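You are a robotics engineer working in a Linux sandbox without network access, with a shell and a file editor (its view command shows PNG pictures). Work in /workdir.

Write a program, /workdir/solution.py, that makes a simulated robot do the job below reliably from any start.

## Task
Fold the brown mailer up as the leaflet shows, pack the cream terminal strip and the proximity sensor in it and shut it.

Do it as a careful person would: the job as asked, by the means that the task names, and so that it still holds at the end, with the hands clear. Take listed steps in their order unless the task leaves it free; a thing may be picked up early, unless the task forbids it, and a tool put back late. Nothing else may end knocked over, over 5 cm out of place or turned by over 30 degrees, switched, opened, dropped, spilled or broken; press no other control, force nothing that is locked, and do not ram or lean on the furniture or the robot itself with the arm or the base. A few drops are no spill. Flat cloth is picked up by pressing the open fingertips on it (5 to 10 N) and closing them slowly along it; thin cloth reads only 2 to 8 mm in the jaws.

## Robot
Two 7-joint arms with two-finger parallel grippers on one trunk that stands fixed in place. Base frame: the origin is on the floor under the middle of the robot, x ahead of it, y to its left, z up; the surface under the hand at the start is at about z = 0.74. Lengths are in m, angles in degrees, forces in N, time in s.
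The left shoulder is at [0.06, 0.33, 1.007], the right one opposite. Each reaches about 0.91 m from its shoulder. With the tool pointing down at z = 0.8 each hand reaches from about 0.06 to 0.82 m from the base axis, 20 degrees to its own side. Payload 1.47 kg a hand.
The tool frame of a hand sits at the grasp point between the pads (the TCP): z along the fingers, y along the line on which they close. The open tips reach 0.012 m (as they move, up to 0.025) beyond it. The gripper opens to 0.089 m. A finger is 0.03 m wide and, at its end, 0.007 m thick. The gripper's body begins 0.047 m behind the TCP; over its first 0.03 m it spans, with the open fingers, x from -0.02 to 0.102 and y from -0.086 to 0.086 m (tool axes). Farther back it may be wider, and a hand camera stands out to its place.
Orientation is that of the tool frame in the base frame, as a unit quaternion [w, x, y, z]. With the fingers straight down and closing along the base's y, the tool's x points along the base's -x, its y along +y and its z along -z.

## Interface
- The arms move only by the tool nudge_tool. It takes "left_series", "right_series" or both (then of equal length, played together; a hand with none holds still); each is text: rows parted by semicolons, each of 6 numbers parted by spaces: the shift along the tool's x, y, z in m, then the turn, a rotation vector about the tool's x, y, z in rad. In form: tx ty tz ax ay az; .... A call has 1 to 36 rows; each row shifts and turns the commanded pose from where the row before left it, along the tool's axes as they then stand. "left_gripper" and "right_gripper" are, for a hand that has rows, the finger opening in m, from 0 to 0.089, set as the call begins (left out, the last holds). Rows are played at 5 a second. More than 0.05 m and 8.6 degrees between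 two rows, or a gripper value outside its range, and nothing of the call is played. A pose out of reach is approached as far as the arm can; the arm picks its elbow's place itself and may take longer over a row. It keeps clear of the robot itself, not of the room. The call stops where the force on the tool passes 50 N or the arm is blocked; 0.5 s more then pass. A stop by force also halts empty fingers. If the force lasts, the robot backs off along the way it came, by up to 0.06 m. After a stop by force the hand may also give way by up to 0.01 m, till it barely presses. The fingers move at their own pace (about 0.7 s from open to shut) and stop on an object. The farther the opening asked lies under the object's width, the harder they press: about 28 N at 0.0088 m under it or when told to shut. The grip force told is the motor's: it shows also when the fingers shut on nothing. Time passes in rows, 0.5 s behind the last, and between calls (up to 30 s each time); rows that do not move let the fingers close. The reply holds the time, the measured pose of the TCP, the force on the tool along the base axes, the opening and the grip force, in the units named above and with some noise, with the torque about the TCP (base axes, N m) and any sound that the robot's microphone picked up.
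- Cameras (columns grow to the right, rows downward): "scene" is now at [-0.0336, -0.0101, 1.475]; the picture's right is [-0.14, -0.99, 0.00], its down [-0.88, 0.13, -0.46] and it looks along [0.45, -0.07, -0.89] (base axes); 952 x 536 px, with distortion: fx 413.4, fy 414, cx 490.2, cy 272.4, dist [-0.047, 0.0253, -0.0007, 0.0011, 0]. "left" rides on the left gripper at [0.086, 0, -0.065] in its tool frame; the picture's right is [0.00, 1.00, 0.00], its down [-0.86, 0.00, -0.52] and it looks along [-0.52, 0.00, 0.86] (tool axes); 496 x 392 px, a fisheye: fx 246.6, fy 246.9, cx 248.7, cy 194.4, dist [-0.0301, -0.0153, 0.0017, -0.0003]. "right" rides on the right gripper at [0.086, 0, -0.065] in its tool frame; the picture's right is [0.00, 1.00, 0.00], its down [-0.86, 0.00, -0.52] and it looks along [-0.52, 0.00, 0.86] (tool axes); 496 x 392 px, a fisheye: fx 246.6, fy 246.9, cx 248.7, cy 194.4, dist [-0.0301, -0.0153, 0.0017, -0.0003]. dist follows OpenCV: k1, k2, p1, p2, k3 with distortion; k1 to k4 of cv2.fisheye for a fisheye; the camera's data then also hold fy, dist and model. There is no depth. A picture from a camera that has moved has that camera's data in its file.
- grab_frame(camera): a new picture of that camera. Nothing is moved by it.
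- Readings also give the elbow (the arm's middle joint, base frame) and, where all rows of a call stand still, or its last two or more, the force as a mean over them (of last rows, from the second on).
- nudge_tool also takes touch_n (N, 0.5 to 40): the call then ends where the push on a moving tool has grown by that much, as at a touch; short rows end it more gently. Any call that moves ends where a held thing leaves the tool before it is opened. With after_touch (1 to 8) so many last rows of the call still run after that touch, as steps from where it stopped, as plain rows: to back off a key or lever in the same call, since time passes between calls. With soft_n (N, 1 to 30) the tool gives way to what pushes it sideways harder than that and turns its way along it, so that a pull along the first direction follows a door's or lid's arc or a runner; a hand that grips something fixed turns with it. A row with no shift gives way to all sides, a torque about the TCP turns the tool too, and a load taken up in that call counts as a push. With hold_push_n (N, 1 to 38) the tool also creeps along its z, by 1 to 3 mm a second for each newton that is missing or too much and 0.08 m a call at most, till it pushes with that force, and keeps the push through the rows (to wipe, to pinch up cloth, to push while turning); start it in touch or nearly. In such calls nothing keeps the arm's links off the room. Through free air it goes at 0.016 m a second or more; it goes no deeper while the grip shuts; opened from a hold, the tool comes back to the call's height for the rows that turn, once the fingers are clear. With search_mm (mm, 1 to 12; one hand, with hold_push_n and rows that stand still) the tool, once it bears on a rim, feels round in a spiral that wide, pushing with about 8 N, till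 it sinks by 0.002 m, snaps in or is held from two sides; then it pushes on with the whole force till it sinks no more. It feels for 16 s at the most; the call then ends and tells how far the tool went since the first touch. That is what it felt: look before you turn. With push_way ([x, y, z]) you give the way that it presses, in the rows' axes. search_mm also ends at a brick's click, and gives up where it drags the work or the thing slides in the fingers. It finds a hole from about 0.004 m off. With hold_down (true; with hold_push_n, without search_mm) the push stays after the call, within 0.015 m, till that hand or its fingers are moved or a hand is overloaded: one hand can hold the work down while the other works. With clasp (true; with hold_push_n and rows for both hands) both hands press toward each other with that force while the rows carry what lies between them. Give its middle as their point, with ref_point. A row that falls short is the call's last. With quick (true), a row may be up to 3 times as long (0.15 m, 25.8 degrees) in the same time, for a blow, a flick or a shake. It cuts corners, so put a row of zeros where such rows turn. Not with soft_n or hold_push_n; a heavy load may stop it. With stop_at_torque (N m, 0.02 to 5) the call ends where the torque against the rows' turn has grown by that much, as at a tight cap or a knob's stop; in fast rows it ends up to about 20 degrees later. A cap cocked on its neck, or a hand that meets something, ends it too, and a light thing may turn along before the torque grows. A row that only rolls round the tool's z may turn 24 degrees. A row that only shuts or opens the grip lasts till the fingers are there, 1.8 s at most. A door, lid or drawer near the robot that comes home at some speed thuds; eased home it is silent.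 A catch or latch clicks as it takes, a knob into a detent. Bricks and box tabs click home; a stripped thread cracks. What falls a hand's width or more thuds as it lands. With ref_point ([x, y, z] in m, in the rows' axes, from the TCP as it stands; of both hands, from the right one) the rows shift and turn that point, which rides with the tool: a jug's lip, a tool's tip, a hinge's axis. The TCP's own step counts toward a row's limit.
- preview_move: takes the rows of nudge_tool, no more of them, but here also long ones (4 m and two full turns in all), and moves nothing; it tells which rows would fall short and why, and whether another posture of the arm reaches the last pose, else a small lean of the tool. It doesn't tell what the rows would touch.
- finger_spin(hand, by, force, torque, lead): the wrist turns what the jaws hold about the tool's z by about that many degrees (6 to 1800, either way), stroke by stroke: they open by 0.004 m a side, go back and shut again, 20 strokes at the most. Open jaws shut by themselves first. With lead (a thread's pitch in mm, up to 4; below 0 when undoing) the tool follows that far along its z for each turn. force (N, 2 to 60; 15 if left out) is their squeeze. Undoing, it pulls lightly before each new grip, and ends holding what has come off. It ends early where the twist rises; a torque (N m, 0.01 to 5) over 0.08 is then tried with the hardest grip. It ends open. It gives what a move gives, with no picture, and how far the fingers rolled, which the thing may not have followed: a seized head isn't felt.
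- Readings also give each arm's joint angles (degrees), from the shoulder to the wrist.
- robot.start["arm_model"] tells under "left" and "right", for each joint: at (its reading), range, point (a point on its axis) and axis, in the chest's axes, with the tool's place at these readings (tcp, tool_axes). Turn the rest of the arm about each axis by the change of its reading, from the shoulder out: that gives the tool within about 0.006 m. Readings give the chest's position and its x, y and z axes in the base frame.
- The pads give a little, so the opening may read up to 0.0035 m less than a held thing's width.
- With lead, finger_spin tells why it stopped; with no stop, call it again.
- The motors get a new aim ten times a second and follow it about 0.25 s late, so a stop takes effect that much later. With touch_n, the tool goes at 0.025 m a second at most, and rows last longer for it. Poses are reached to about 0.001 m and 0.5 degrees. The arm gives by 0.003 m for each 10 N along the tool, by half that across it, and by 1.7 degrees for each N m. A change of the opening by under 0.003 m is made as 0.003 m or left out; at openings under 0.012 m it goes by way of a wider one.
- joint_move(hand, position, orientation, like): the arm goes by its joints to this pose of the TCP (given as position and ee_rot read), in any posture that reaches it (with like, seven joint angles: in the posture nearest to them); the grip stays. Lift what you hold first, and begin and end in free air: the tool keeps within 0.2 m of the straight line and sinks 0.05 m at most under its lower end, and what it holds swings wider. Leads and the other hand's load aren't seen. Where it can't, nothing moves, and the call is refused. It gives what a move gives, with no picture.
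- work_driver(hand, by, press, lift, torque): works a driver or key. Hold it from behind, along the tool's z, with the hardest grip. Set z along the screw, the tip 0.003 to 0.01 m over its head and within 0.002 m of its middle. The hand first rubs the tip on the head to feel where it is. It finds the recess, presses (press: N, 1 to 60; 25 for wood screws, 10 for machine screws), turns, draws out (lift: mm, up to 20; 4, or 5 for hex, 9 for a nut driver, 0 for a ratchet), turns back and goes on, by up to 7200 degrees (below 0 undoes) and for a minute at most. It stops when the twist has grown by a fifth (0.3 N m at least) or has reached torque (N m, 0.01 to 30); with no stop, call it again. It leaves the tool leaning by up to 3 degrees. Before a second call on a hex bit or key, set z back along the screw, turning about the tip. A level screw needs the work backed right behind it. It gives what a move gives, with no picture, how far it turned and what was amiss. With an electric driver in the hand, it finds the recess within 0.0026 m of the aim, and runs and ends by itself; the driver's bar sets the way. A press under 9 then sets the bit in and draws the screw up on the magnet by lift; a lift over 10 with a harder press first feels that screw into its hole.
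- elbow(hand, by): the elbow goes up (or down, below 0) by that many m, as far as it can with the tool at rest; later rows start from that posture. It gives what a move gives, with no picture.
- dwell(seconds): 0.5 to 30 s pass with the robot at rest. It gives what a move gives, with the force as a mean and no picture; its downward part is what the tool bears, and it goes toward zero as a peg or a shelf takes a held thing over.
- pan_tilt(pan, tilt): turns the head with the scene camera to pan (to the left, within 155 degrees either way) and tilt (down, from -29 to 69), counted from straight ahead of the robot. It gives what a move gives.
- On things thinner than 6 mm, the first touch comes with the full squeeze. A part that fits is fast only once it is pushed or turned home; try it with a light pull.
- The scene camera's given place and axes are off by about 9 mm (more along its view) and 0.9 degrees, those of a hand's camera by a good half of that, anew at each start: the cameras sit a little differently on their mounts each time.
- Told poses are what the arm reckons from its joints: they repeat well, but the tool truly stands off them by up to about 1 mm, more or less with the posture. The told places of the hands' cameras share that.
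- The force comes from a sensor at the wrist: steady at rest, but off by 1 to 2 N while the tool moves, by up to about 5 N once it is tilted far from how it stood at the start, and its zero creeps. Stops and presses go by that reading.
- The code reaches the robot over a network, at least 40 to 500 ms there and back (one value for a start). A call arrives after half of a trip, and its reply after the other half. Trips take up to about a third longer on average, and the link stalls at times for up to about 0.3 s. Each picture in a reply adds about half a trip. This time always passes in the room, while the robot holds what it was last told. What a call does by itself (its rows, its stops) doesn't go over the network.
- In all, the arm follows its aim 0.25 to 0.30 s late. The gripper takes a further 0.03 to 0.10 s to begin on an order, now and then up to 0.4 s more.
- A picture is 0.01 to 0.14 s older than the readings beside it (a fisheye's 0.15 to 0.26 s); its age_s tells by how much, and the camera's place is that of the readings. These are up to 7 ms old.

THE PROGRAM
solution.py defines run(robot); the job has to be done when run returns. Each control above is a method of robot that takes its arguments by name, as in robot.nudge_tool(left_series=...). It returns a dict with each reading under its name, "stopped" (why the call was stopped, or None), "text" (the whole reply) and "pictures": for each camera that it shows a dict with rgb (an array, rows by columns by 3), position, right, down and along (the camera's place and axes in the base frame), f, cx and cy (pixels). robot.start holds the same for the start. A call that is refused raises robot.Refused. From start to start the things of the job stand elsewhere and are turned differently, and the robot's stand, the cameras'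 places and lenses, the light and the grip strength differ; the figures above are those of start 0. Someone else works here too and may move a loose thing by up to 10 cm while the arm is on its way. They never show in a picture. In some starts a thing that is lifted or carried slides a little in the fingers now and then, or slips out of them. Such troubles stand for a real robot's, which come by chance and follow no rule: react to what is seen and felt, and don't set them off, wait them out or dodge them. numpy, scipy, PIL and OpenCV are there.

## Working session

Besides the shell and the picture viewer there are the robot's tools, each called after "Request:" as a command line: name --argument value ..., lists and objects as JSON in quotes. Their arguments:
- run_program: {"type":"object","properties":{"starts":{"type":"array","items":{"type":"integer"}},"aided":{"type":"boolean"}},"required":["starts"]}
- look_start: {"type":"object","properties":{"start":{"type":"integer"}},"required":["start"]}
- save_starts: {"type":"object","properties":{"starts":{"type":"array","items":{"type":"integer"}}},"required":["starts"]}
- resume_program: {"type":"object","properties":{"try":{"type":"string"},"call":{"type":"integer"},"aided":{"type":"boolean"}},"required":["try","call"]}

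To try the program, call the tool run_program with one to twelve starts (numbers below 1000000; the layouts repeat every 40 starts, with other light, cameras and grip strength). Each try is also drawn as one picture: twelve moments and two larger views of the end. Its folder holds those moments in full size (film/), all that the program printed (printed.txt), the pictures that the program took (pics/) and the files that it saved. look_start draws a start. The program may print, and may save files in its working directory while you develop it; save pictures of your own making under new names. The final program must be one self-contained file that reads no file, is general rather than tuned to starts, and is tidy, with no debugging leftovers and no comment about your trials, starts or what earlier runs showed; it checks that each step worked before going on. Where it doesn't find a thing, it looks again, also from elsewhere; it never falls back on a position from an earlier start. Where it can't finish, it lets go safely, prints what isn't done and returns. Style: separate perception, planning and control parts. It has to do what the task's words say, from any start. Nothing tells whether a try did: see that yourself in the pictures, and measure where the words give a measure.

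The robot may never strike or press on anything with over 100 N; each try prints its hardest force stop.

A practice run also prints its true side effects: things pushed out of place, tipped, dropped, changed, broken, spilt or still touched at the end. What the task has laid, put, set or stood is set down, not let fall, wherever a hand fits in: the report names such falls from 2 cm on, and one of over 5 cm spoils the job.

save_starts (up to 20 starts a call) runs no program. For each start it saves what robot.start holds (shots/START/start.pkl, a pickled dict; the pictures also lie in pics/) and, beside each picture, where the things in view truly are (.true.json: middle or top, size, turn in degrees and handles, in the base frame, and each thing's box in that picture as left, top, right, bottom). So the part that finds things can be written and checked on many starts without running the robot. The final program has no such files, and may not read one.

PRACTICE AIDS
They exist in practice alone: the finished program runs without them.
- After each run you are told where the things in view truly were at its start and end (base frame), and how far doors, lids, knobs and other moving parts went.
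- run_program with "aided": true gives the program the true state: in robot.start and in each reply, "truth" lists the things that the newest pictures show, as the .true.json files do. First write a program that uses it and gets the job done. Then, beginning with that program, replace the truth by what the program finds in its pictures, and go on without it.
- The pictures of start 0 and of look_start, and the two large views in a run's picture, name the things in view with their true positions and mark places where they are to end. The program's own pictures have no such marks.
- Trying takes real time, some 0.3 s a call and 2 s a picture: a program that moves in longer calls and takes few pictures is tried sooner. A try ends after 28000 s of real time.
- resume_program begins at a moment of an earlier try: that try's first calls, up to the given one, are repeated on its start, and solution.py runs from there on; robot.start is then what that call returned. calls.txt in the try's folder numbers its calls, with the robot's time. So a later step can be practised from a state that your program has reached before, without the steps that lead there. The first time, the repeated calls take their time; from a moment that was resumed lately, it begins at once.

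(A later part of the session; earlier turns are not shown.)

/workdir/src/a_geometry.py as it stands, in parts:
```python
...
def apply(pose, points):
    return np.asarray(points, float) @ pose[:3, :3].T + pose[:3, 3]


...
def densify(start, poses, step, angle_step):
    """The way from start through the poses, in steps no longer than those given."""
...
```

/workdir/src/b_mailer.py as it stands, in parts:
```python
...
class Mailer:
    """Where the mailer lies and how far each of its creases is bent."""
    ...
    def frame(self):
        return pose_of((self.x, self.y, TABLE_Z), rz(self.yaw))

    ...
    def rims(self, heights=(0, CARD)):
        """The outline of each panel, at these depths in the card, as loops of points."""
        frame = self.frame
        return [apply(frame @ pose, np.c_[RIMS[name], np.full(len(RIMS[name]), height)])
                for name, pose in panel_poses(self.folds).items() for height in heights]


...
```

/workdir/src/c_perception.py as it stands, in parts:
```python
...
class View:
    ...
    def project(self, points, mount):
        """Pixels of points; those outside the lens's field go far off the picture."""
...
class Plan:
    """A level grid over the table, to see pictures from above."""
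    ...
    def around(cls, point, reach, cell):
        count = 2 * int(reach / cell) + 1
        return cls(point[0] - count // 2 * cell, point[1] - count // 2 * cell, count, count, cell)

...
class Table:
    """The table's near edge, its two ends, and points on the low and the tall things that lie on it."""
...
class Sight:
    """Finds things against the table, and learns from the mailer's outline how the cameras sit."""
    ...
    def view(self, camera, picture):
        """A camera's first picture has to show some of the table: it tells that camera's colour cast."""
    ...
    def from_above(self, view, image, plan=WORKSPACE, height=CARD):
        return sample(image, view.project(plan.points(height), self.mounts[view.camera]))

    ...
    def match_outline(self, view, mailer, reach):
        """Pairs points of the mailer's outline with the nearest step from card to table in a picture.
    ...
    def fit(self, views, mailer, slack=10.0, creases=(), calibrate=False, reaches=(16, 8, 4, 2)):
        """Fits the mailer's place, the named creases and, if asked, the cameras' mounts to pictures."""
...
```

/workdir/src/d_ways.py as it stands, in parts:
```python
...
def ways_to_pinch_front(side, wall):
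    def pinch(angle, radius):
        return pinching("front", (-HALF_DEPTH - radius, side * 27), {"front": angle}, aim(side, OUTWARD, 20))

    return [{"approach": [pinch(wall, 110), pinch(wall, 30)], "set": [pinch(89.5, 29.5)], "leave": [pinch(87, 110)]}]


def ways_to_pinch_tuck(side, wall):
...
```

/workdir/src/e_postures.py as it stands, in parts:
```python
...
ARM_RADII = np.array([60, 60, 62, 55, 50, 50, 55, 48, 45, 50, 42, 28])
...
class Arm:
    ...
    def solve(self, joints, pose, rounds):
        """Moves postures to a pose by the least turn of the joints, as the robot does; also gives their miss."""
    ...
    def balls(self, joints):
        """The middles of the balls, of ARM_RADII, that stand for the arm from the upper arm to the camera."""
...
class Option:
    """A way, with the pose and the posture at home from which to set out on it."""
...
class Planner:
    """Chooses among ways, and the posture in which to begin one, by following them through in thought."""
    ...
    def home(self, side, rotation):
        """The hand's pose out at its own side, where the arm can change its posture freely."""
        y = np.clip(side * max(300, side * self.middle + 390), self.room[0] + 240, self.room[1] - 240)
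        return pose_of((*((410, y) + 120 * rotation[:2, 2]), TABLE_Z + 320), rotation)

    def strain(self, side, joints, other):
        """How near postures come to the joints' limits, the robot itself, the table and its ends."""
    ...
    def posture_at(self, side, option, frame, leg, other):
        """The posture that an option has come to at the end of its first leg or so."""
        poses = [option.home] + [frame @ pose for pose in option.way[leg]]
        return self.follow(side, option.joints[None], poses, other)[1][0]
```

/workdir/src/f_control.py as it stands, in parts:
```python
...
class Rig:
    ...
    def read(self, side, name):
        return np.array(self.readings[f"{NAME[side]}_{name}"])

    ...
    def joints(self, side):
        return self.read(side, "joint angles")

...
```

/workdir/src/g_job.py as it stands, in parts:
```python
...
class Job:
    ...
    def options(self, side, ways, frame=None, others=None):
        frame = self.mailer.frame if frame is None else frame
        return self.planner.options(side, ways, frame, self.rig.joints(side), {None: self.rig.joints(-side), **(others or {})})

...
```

View /workdir/runs/044_start6/film.png

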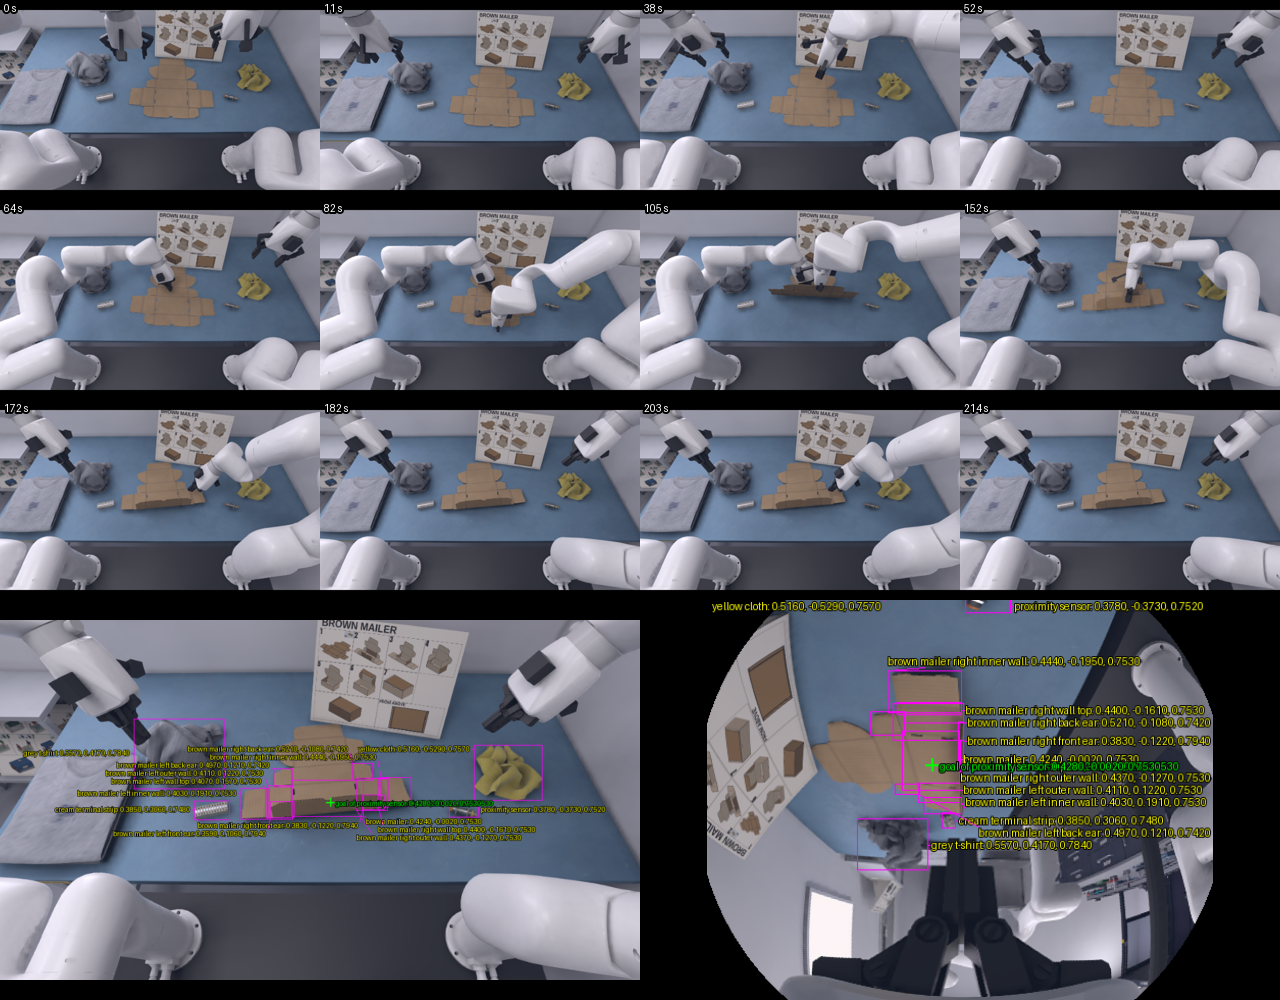

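```bash
cd /workdir; grep -E "^ *(3[3-9]|4[0-9]|5[0-8]) " runs/043_start6/log.txt | cut -c1-140 | tail -14; for s in 0 16 20; do grep -E "raise_front_wall(/| )" runs/044_start$s/log.txt | cut -c1-150 | sed -n '3,10p'; echo; done
```

```text
 45    87s lift_front_edge            r nudg p[-83.1 -27.8  72.7] o41.5 f[-7.  -2.5  0.9] T(391 -53 z24 y-3.0 t19) F=7 B=15 lid=5 
 46    90s lift_front_edge            r nudg p[-61.  -27.1 110.4] o41.3 f[-4.6 -2.   1.6] T(397 -54 z35 y-3.0 t34) B=32 lid=2 
 47    92s lift_front_edge            r nudg p[-30.3 -26.5 140. ] o41.3 f[-4.8 -2.   3.4] T(406 -54 z43 y-3.0 t48) B=48 lid=0 
 48    95s lift_front_edge            r nudg p[-63.2 -26.4 105.8] o40.8 f[-2.1  0.3  0.6] T(397 -54 z33 y-3.0 t34) F=4 B=34 
 49    96s lift_front_edge/free       r nudg p[-108.7  -27.6  110.2] o40.5 f[-0.3  0.1 -0.1] T(389 -53 z16 y-3.0 t16) F=1 B=15 
 50   103s raise_front_wall/scoop     r nudg p[ 47.2 -27.  151.1] o70.5 f[-2.   0.1 -0.2] T(426 -55 z58 y-3.0 t71) F=4 B=67 lid=4 
 51   105s raise_front_wall/pinch     r nudg p[ 50.7 -27.  151.6] o70.5 f[-1.3  0.  -0.4] T(429 -55 z61 y-3.0 t74) lid=6 
 52   106s raise_front_wall           r nudg p[ 50.7 -26.8 145.2] o2.7 f[-1.3  0.9 -0.2] T(441 -56 z61 y-3.0 t87) F=2 B=83 lid=3 
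 53   119s raise_front_wall           r dwel p[ 50.8 -26.9 145.2] o2.7 f[-1.4  0.8 -0.1] T(441 -56 z60 y-3.0 t87) 
 54   123s raise_front_wall/rock      r nudg p[-22.1 -26.5 111.8] o3.2 f[ 5.1  3.4 -0.2] T(404 -55 z43 y-2.0 t46) F=40 B=45 lid=2 
 55   125s let_go/leave               l nudg p[94.8 11.1 51. ] o0.0 f[-0.2 -0.2 -0.7] T(401 -55 z43 y-3.0 t47) B=46 
 56   129s go_home                    l nudg p[-37.5 350.8 300.9] o0.0 f[-0.1 -0.  -0.2] T(401 -55 z43 y-3.0 t47) 
 57   133s raise_front_wall/lay       r nudg p[-57.5 -27.4  32.7] o3.2 f[-0.5  0.2  1.3] T(386 -55 z3 y-3.0 t2) F=86 B=40 
 58   136s raise_front_wall/drag      r nudg p[-20.2  18.4  33. ] o2.7 f[ 0.3 -0.8  1.1] T(421 -2 z4 y6.0 t2) 
 51   104s raise_front_wall/pinch     r nudg p[ 50.7 -27.7 150.7] o69.6 f[-1.1 -0.1 -0.3] T(373 40 z56 y13.0 t74) B=74 
 52   106s raise_front_wall           r nudg p[ 51.1 -27.8 145.3] o2.8 f[-1.6 -0.9  0. ] T(385 42 z57 y13.0 t86) F=2 B=86 
 53   118s raise_front_wall           r dwel p[ 51.1 -27.8 145.2] o2.8 f[-1.2 -1.1 -0.2] T(385 42 z57 y13.0 t86) 
 54   122s raise_front_wall/rock      r nudg p[-22.8 -25.7 112.9] o2.8 f[3.8 4.3 0.1] T(349 34 z41 y13.0 t45) F=41 B=45 
 57   130s raise_front_wall/lay       r nudg p[-57.  -26.9  32.6] o3.2 f[-1.2 -0.8  5.5] T(332 29 z0 y12.0 t0) F=88 B=42 
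 58   133s raise_front_wall/drag      r nudg p[ 39.9 -37.8  32.8] o3.2 f[0.2 0.5 2.1] T(435 27 z1 y0.0 t0) 
 59   137s raise_front_wall/bend      r nudg p[ 65.7 -42.4  22.8] o3.6 f[-1.5  1.1  8. ] T(436 28 z1 y0.0 t1) F=141 lfe=-6 rfe=-6 
 60   149s raise_front_wall           r dwel p[ 66.1 -42.9  20.7] o3.2 f[0.6 0.1 3.4] T(435 28 z1 y0.0 t0) F=143 lfe=-14 rfe=-14 

 51   111s raise_front_wall/pinch     r nudg p[ 50.8 -26.6 150.7] o70.5 f[-1.3  0.3 -0.2] T(637 43 z55 y18.0 t74) B=74 
 52   112s raise_front_wall           r nudg p[ 52.  -27.4 145.7] o3.1 f[-1.3 -2.3  0.6] T(649 47 z57 y18.0 t87) F=1 B=87 
 53   125s raise_front_wall           r dwel p[ 51.4 -27.5 145.6] o2.9 f[-0.6 -1.3  1.3] T(649 47 z57 y18.0 t87) 
 54   129s raise_front_wall/rock      r nudg p[-23.4 -25.1 112.3] o3.1 f[3.2 3.5 0.2] T(614 35 z41 y18.0 t45) F=42 B=44 
 57   138s raise_front_wall/lay       r nudg p[-56.5 -26.4  32.5] o2.9 f[-0.6  0.1  2.6] T(598 29 z1 y18.0 t0) F=88 B=42 
 58   142s raise_front_wall/drag      r nudg p[-164.5   -5.3   32.3] o3.1 f[0.2 0.  2. ] T(499 -2 z1 y0.0 t0) 
 59   145s raise_front_wall/bend      r nudg p[-138.2  -12.7   22.4] o3.1 f[0.8 0.9 7.1] T(501 -1 z1 y0.0 t1) F=141 lfe=-6 rfe=-6 
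 60   158s raise_front_wall           r dwel p[-139.   -12.8   20.7] o3.1 f[1.4 0.1 3.3] T(500 -1 z1 y0.0 t0) F=143 lfe=-13 rfe=-13 

 51   125s raise_front_wall/pinch     l nudg p[ 51.7  27.6 151. ] o70.5 f[-1.2  0.1 -0.1] T(413 -226 z55 y-35.0 t74) B=74 
 52   127s raise_front_wall           l nudg p[ 51.3  26.  145.3] o2.9 f[-1.1 -2.5  0.5] T(423 -233 z57 y-35.0 t86) F=2 B=86 
 53   140s raise_front_wall           l dwel p[ 51.3  26.  145.3] o2.9 f[-1.  -2.6  0.5] T(423 -233 z57 y-35.0 t86) 
 54   144s raise_front_wall/rock      l nudg p[-22.3  24.9 112.5] o2.9 f[ 3.1 -5.2  0.1] T(393 -211 z41 y-36.0 t45) F=41 B=44 
 57   152s raise_front_wall/lay       l nudg p[-56.3  27.2  32.5] o3.1 f[-0.6 -1.2  3. ] T(380 -199 z1 y-35.0 t0) F=87 B=42 
 58   157s raise_front_wall/drag      l nudg p[-93.9 149.6  32.9] o3.1 f[-0.2 -0.5  3.8] T(447 -43 z1 y6.0 t0) 
 59   160s raise_front_wall/bend      l nudg p[-72.9 165.7  23. ] o3.1 f[-3.  -3.1  7.1] T(448 -44 z2 y6.0 t1) F=140 lfe=-5 rfe=-5 
 60   173s raise_front_wall           l dwel p[-73.3 166.3  21.2] o2.9 f[-0.9 -2.1  3.1] T(447 -43 z1 y6.0 t0) F=142 lfe=-12 rfe=-12 
```

```bash
cd /workdir; cat > dev/t4.py <<'E'
import pickle,json,glob,time,sys
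exec(''.join(open(f).read() for f in sorted(glob.glob('/workdir/src/[a-f]_*.py'))))
np.set_printoptions(suppress=True,precision=1,linewidth=200)
def load(run,after=None):
    model,states=pickle.load(open(f'/workdir/runs/{run}/states.pkl','rb'))
    st=states[after] if after else list(states.values())[-1]
    S=Sight(); S.mounts,S.casts=st[1],st[2]; P=Planner(model); P.middle,P.room=st[5],st[6]
    return S,P,Mailer(*st[3]),Table(**st[4])
def pics(run): return pickle.load(open(f'/workdir/runs/{run}/pics.pkl','rb'))
def overlay(S,view,m,zoom=2):
    im=cv2.resize((255*(view.rgb[...,::-1]/255)**.7).astype(np.uint8),None,fx=zoom,fy=zoom,interpolation=cv2.INTER_CUBIC)
    nums,hits,nor=S.match_outline(view,m,3)
    for rim in m.rims((1.5,)):
        cv2.polylines(im,[np.round(16*(zoom*(view.project(rim,S.mounts[view.camera])+.5)-.5)).astype(np.int32)],True,(0,255,255),1,cv2.LINE_AA,4)
    for h in hits: cv2.circle(im,tuple(np.round(zoom*(h+.5)-.5).astype(int).tolist()),1,(0,0,255),-1)
    return im
def plain(p,zoom=1): return cv2.resize((255*(np.asarray(p['rgb'])[...,::-1]/255)**.7).astype(np.uint8),None,fx=zoom,fy=zoom,interpolation=cv2.INTER_CUBIC)
E
cat > /tmp/q.py <<'E'
exec(open('/workdir/dev/t4.py').read())
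S,P,m,tb=load('044_start16')
l0=np.array([-64.,-32,36,125,38,89,51]); r0=np.array([-106.,-51,55,132,79,126,140])
w=ways_to_pinch_front(1,85)[0]
o=Option(0,w,P.home(1,(m.frame@w['approach'][0])[:3,:3]),l0)
lj=P.posture_at(1,o,m.frame,'approach',r0); print(lj)
for B in (66,76,85):
  w=ways_to_pinch_tuck(-1,B)
  opts=P.options(-1,w,m.frame,r0,{None:lj}); print(B,[(round(o.cost,1),o.joints.round()) for o in opts[:3]])
j=opts[0].joints[None]
poses=[opts[0].home]+[m.frame@p for l in w[0].values() for p in l]
for p in densify(poses[0],poses[1:],40,10):
    j,miss=P.arms[-1].solve(j,p,3)
    a=P.arms[-1].balls(j)[0]; b=P.arms[1].balls(lj[None])[0]
    d=np.linalg.norm(a[:,None]-b,axis=2)-ARM_RADII[:,None]-ARM_RADII
    print(apply(np.linalg.inv(m.frame),p[:3,3]),P.strain(-1,j,lj),d.min().round(),np.unravel_index(d.argmin(),d.shape))
E
python3 /tmp/q.py
cat > /tmp/q2.py <<'E'
exec(open('/workdir/dev/t4.py').read())
S,P,m,tb=load('044_start0')
L=pics('044_start0'); d={n:(c,p,T,mm) for n,c,p,T,mm in L}
print([(n,c) for n,c,*_ in L][-14:])
v=S.view('left',d[240][1]); mm=Mailer(*d[240][3])
t=S.from_above(v,v.tint,Plan.around((mm.x,mm.y),110,.56),11)[::-1,::-1][:392]
a=np.hstack([plain(d[225][1]),plain(d[240][1]),cv2.cvtColor(np.clip(t*600,0,255).astype(np.uint8),cv2.COLOR_GRAY2BGR)])
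b=overlay(S,S.view('scene',d[239][1]),mm,2)[150:750,350:350+a.shape[1]]
cv2.imwrite('/workdir/v/a.png',np.vstack([a,b]))
E
python3 /tmp/q2.py
```

```text
[-74.1 -41.2 106.1 132.6  82.5  51.1  64. ]
66 [(np.float64(98.6), array([-29., -12.,  12., 114.,  16., 106.,  78.])), (np.float64(98.7), array([-36., -12.,  18., 114.,  17., 106.,  77.])), (np.float64(99.0), array([-46., -13.,  27., 114.,  18., 107.,  75.]))]
76 [(np.float64(0.6), array([-94., -39.,  56., 115.,  37., 113.,  50.])), (np.float64(0.6), array([ -6., -16.,  -8., 118.,  14.,  96.,  79.])), (np.float64(0.6), array([-91., -36.,  55., 115.,  36., 111.,  52.]))]
85 [(np.float64(0.5), array([-85., -37.,  50., 119.,  39., 104.,  51.])), (np.float64(0.5), array([  1., -21., -14., 123.,  14.,  87.,  79.])), (np.float64(0.5), array([ -7., -20.,  -7., 122.,  16.,  87.,  76.]))]
[ -67.5 -314.6  316.2] [0.] 126.0 (np.int64(1), np.int64(3))
[ -48.9 -281.3  312.3] [0.] 126.0 (np.int64(1), np.int64(3))
[ -30.3 -248.   308.5] [0.] 125.0 (np.int64(2), np.int64(3))
[ -11.7 -214.8  304.6] [0.] 122.0 (np.int64(2), np.int64(3))
[   6.9 -181.5  300.8] [0.] 118.0 (np.int64(2), np.int64(3))
[  25.5 -148.2  297. ] [0.] 113.0 (np.int64(2), np.int64(3))
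[  44.1 -114.9  293.1] [0.] 107.0 (np.int64(2), np.int64(3))
[ 62.7 -81.7 289.3] [0.] 97.0 (np.int64(1), np.int64(3))
[ 81.3 -48.4 285.4] [0.] 88.0 (np.int64(1), np.int64(3))
[ 78.4 -48.4 252.1] [0.] 81.0 (np.int64(1), np.int64(3))
[ 75.5 -48.4 218.7] [0.] 75.0 (np.int64(1), np.int64(3))
[ 68.9 -48.4 219.2] [0.] 70.0 (np.int64(3), np.int64(3))
[ 62.2 -48.4 219.4] [0.] 63.0 (np.int64(3), np.int64(3))
[ 55.5 -48.4 219.5] [0.] 56.0 (np.int64(3), np.int64(3))
[ 48.9 -48.4 219.4] [0.] 51.0 (np.int64(3), np.int64(3))
[ 49.  -48.4 217.4] [0.] 50.0 (np.int64(3), np.int64(3))
[ 57.7 -48.4 251.9] [0.] 67.0 (np.int64(3), np.int64(3))
[ 66.4 -48.4 286.3] [0.] 86.0 (np.int64(3), np.int64(3))
[(229, 'scene'), (231, 'scene'), (239, 'scene'), (240, 'left'), (242, 'scene'), (243, 'scene'), (245, 'scene'), (250, 'left'), (253, 'scene'), (254, 'scene'), (256, 'scene'), (258, 'scene'), (260, 'scene'), (262, 'scene')]
```

View /workdir/v/a.png

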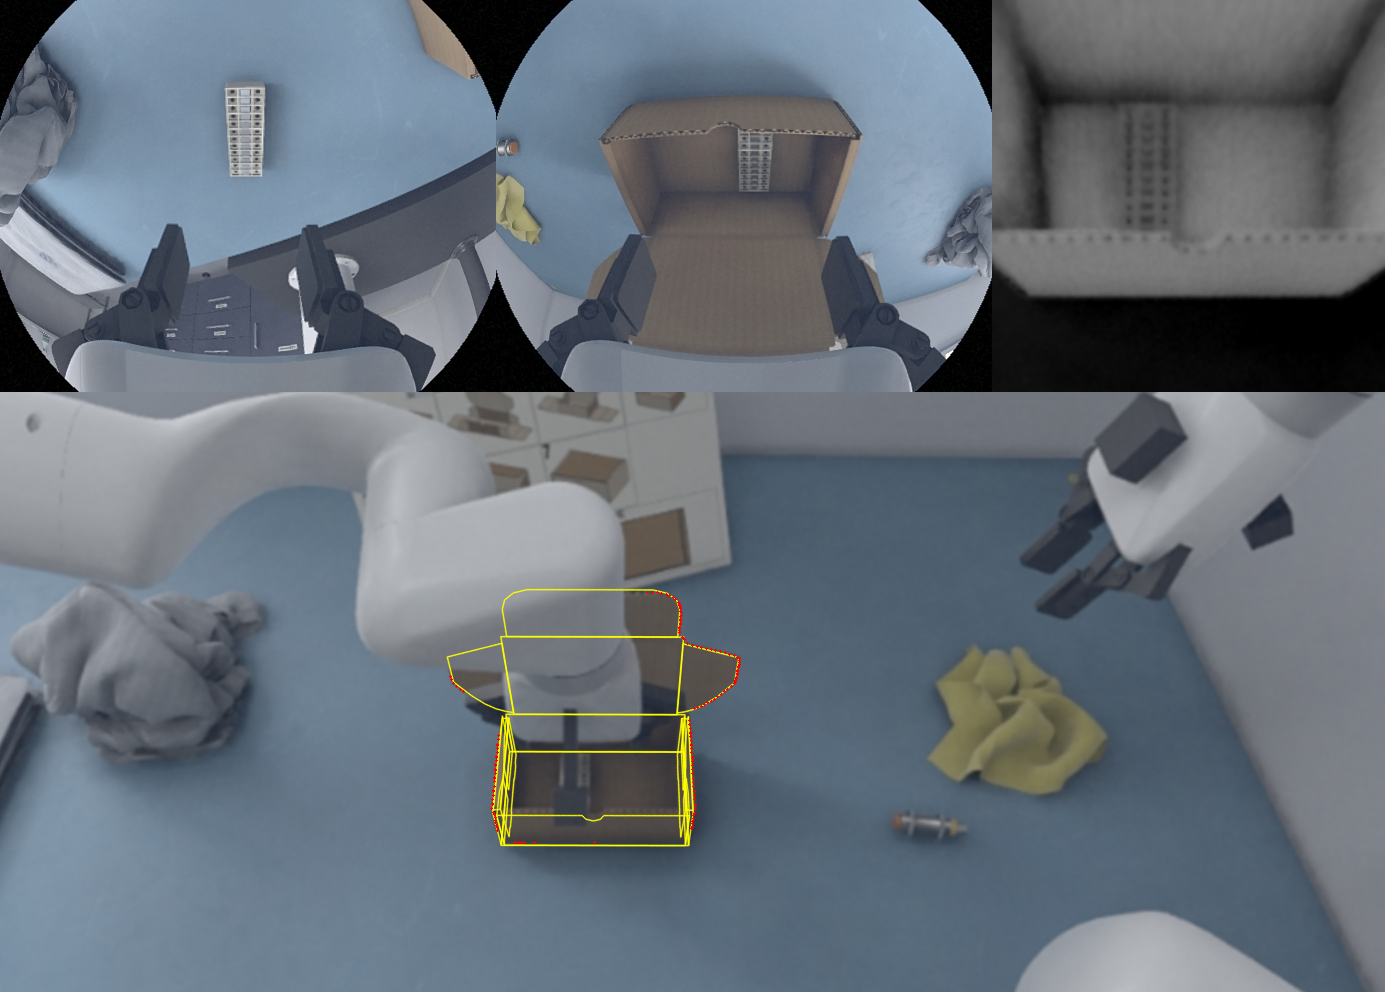

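```bash
cd /workdir; sed -i 's/for B in (66,76,85):/for B in (66,):/; s/P.strain(-1,j,lj),d.min/P.strain(-1,j,lj),miss,d.min/' /tmp/q.py; python3 /tmp/q.py | cut -c1-120
cat > /tmp/q2.py <<'E'
exec(open('/workdir/dev/t4.py').read())
S,P,m,tb=load('044_start0')
L=pics('044_start0'); d={n:(c,p,T,mm) for n,c,p,T,mm in L}
np.set_printoptions(precision=2)
for n in (220,239):
    v=S.view('scene',d[n][1]); mm=Mailer(*d[n][3])
    px=v.project(apply(mm.frame,(-58,-30,0))[None],S.mounts['scene'])[0].round().astype(int)
    print(v.tint[px[1]-8:px[1]+9,px[0]]); print(v.rgb[px[1]-8:px[1]+9,px[0]].sum(1).round())
for n in (179,183,219,220,229,231,239,242):
    v=S.view('scene',d[n][1]); mm=Mailer(*d[n][3]); T=d[n][2]['brown mailer']
    for cr in ((),('lid',),('back',)):
        f=S.fit([v],mm,creases=cr); print(n,cr,'%.1f %.1f'%(f.x-1000*T['centre'][0],f.y-1000*T['centre'][1]),['%.1f'%f.folds[c] for c in cr],end=' | ')
    print()
E
python3 /tmp/q2.py
```

```text
[-74.1 -41.2 106.1 132.6  82.5  51.1  64. ]
66 [(np.float64(98.6), array([-29., -12.,  12., 114.,  16., 106.,  78.])), (np.float64(98.7), array([-36., -12.,  18., 1
[ -95.3 -320.7  314.7] [0.] [0.] 287.0 (np.int64(0), np.int64(3))
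[ -68.5 -293.4  309.4] [0.] [0.] 290.0 (np.int64(0), np.int64(3))
[ -41.8 -266.2  304.1] [0.] [0.] 292.0 (np.int64(10), np.int64(6))
[ -15.  -239.   298.9] [0.] [0.] 276.0 (np.int64(10), np.int64(6))
[  11.8 -211.7  293.6] [0.] [0.] 263.0 (np.int64(10), np.int64(6))
[  38.6 -184.5  288.3] [0.] [0.] 246.0 (np.int64(10), np.int64(9))
[  65.3 -157.3  283. ] [0.] [0.] 234.0 (np.int64(10), np.int64(8))
[  92.1 -130.1  277.7] [0.] [0.] 225.0 (np.int64(10), np.int64(8))
[ 118.9 -102.8  272.4] [0.] [0.] 220.0 (np.int64(10), np.int64(8))
[145.7 -75.6 267.2] [1.] [12.] 214.0 (np.int64(10), np.int64(8))
[172.4 -48.4 261.9] [6.3] [45.7] 204.0 (np.int64(10), np.int64(9))
[158.8 -48.4 231.3] [1.] [19.3] 192.0 (np.int64(10), np.int64(9))
[145.2 -48.4 200.7] [0.5] [0.] 183.0 (np.int64(10), np.int64(9))
[138.2 -48.4 203.6] [0.] [0.] 177.0 (np.int64(10), np.int64(9))
[131.1 -48.4 206.4] [0.] [0.] 172.0 (np.int64(10), np.int64(9))
[123.9 -48.4 208.9] [0.] [0.] 166.0 (np.int64(10), np.int64(9))
[116.6 -48.4 211.1] [0.] [0.] 161.0 (np.int64(10), np.int64(9))
[109.2 -48.4 213. ] [0.] [0.] 155.0 (np.int64(10), np.int64(9))
[101.8 -48.4 214.8] [0.] [0.] 150.0 (np.int64(10), np.int64(9))
[ 94.4 -48.4 216.2] [0.] [0.] 144.0 (np.int64(10), np.int64(9))
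[ 86.8 -48.4 217.4] [0.] [0.] 138.0 (np.int64(10), np.int64(9))
[ 79.3 -48.4 218.3] [0.] [0.] 133.0 (np.int64(10), np.int64(9))
[ 71.7 -48.4 219. ] [0.] [0.] 128.0 (np.int64(10), np.int64(9))
[ 64.1 -48.4 219.4] [0.] [0.] 122.0 (np.int64(10), np.int64(9))
[ 56.5 -48.4 219.5] [0.] [0.] 117.0 (np.int64(10), np.int64(9))
[ 48.9 -48.4 219.4] [0.] [0.] 112.0 (np.int64(10), np.int64(9))
[ 49.  -48.4 217.4] [0.] [0.] 111.0 (np.int64(10), np.int64(9))
[ 57.7 -48.4 251.9] [0.] [0.] 128.0 (np.int64(10), np.int64(8))
[ 66.4 -48.4 286.3] [0.] [0.] 146.0 (np.int64(10), np.int64(7))
[ 0.21  0.21  0.2   0.19  0.18  0.15  0.12  0.07  0.02  0.   -0.   -0.    0.    0.01  0.    0.01  0.01]
[139. 135. 129. 123. 118. 113. 108. 111. 116. 120. 126. 132. 140. 150. 155. 159. 164.]
[ 0.19  0.19  0.18  0.17  0.14  0.1   0.06  0.02 -0.   -0.01 -0.   -0.   -0.   -0.   -0.   -0.   -0.  ]
[126. 122. 117. 111. 104. 100. 100. 105. 108. 112. 119. 126. 134. 138. 141. 143. 146.]
179 () -1.8 0.0 [] | 179 ('lid',) -0.7 -0.2 ['1.7'] | 179 ('back',) -0.3 -0.2 ['89.1'] | 
183 () -1.2 0.2 [] | 183 ('lid',) -0.8 -0.0 ['1.6'] | 183 ('back',) -0.8 -0.1 ['88.9'] | 
219 () -2.8 -0.1 [] | 219 ('lid',) 0.4 -0.4 ['4.0'] | 219 ('back',) 0.8 -0.3 ['90.7'] | 
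220 () -2.7 -0.2 [] | 220 ('lid',) 0.5 -0.4 ['4.0'] | 220 ('back',) 1.0 -0.4 ['90.7'] | 
229 () -4.1 -0.2 [] | 229 ('lid',) 0.2 -0.3 ['3.9'] | 229 ('back',) 0.9 -0.3 ['90.7'] | 
231 () -4.6 -0.1 [] | 231 ('lid',) -0.0 -0.4 ['3.7'] | 231 ('back',) 1.1 -0.3 ['90.7'] | 
239 () -4.7 0.1 [] | 239 ('lid',) -0.5 -0.2 ['3.3'] | 239 ('back',) 1.1 -0.3 ['90.7'] | 
242 () -0.8 -0.1 [] | 242 ('lid',) 0.5 -0.4 ['4.0'] | 242 ('back',) 0.8 -0.4 ['90.7'] | 
```

```bash
cd /workdir; for s in 0 16 20; do grep -E "fold_ears  .*dwel" runs/044_start$s/log.txt | sed -E 's/.*f\[([^]]*)\].*/\1/' | paste - - ; echo; done; grep -E "FIND" runs/044_start{16,20}/log.txt | cut -c22-130 | awk '{print $1,$6,$7,$8,$9,$10,$11,$12,$15,$16}' | paste - - 
```

```text
-0.3 -1.1  0.6	0.  0.5 0.2
 0.3 -0.8  0. 	-0.2  0.1  0. 
-0.5  1.3  1.3	0.3 0.2 0.5
0.9 0.9 0.6	0.4 0.2 0.6

 0.5  1.7 -0.1	 1.1  0.2 -0.1
1.7 1.2 0.1	1.2 0.7 0. 
-0.2 -1.7  0.6	 0.4 -0.2  0.3
 0.9 -1.1  0.2	 0.1 -0.2  0.3

0.9 1.3 0.9	 1.3 -0.   0.6
1.6 0.8 0.6	 0.9 -0.1  0.5
-1.6 -1.9  0.7	-1.  -0.9 -0.1
-0.1 -1.2  0. 	-1.1 -0.5 -0.2

txt: 18.4 moved 0.1 err(-1.3 -1.0 0.4) ag 0.3 T(595	txt: 18.3 moved 2.1 err(-1.5 -0.9 0.3) ag 0.3 T(597
txt: -0.0 moved 1.2 err(-0.6 -0.1 -0.0) ag 0.5 front=92	txt: -0.2 moved 0.6 err(-1.0 0.0 -0.2) ag 0.2 T(499
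txt: -0.3 moved 1.2 err(-1.3 -0.6 -0.3) ag 0.3 T(500	txt: -1.5 moved 5.4 err(-0.9 -1.2 -0.5) ag 0.5 front=99
txt: -1.6 moved 1.2 err(-1.4 -0.5 -0.6) ag 0.2 T(497	txt: -1.8 moved 1.4 err(-0.7 -0.2 -0.8) ag 0.3 back=79
txt:115 moved 1.0 err(-1.5 0.0 -0.8) ag 1.00 front=84 back=70	txt:119 moved 0.4 err(-1.4 0.1 -0.8) ag 1.00 T(497 -3
txt:123 moved 4.3 err(-0.4 -0.3 -0.4) ag 1.00 back=71 T(493	txt:137 moved 0.7 err(-0.9 -0.6 -0.5) ag 1.00 back=69 T(494
txt: -35.5 moved 0.1 err(0.9 0.6 0.5) ag 0.3 T(375	txt: -35.4 moved 0.6 err(0.4 0.6 0.6) ag 0.3 T(376
txt: 6.3 moved 3.1 err(0.4 0.1 0.3) ag 0.5 front=86	txt: 6.3 moved 0.3 err(0.6 -0.2 0.3) ag 0.2 T(447
txt: 6.2 moved 1.0 err(0.2 0.4 0.2) ag 0.2 T(448	txt: 4.8 moved 5.6 err(0.6 0.3 -0.2) ag 0.4 front=85
txt: 5.0 moved 0.6 err(0.5 0.2 0.0) ag 0.2 T(445	txt: 5.3 moved 1.9 err(0.6 -0.4 0.3) ag 0.3 back=79
txt:115 moved 0.4 err(0.3 -0.3 0.3) ag 0.98 front=84 back=72	txt:119 moved 0.2 err(0.3 -0.5 0.3) ag 0.96 T(446 -44
txt:123 moved 0.9 err(1.1 -0.3 0.3) ag 0.96 back=71 T(446	txt:137 moved 0.7 err(0.5 0.3 0.3) ag 0.97 back=65 T(447
```

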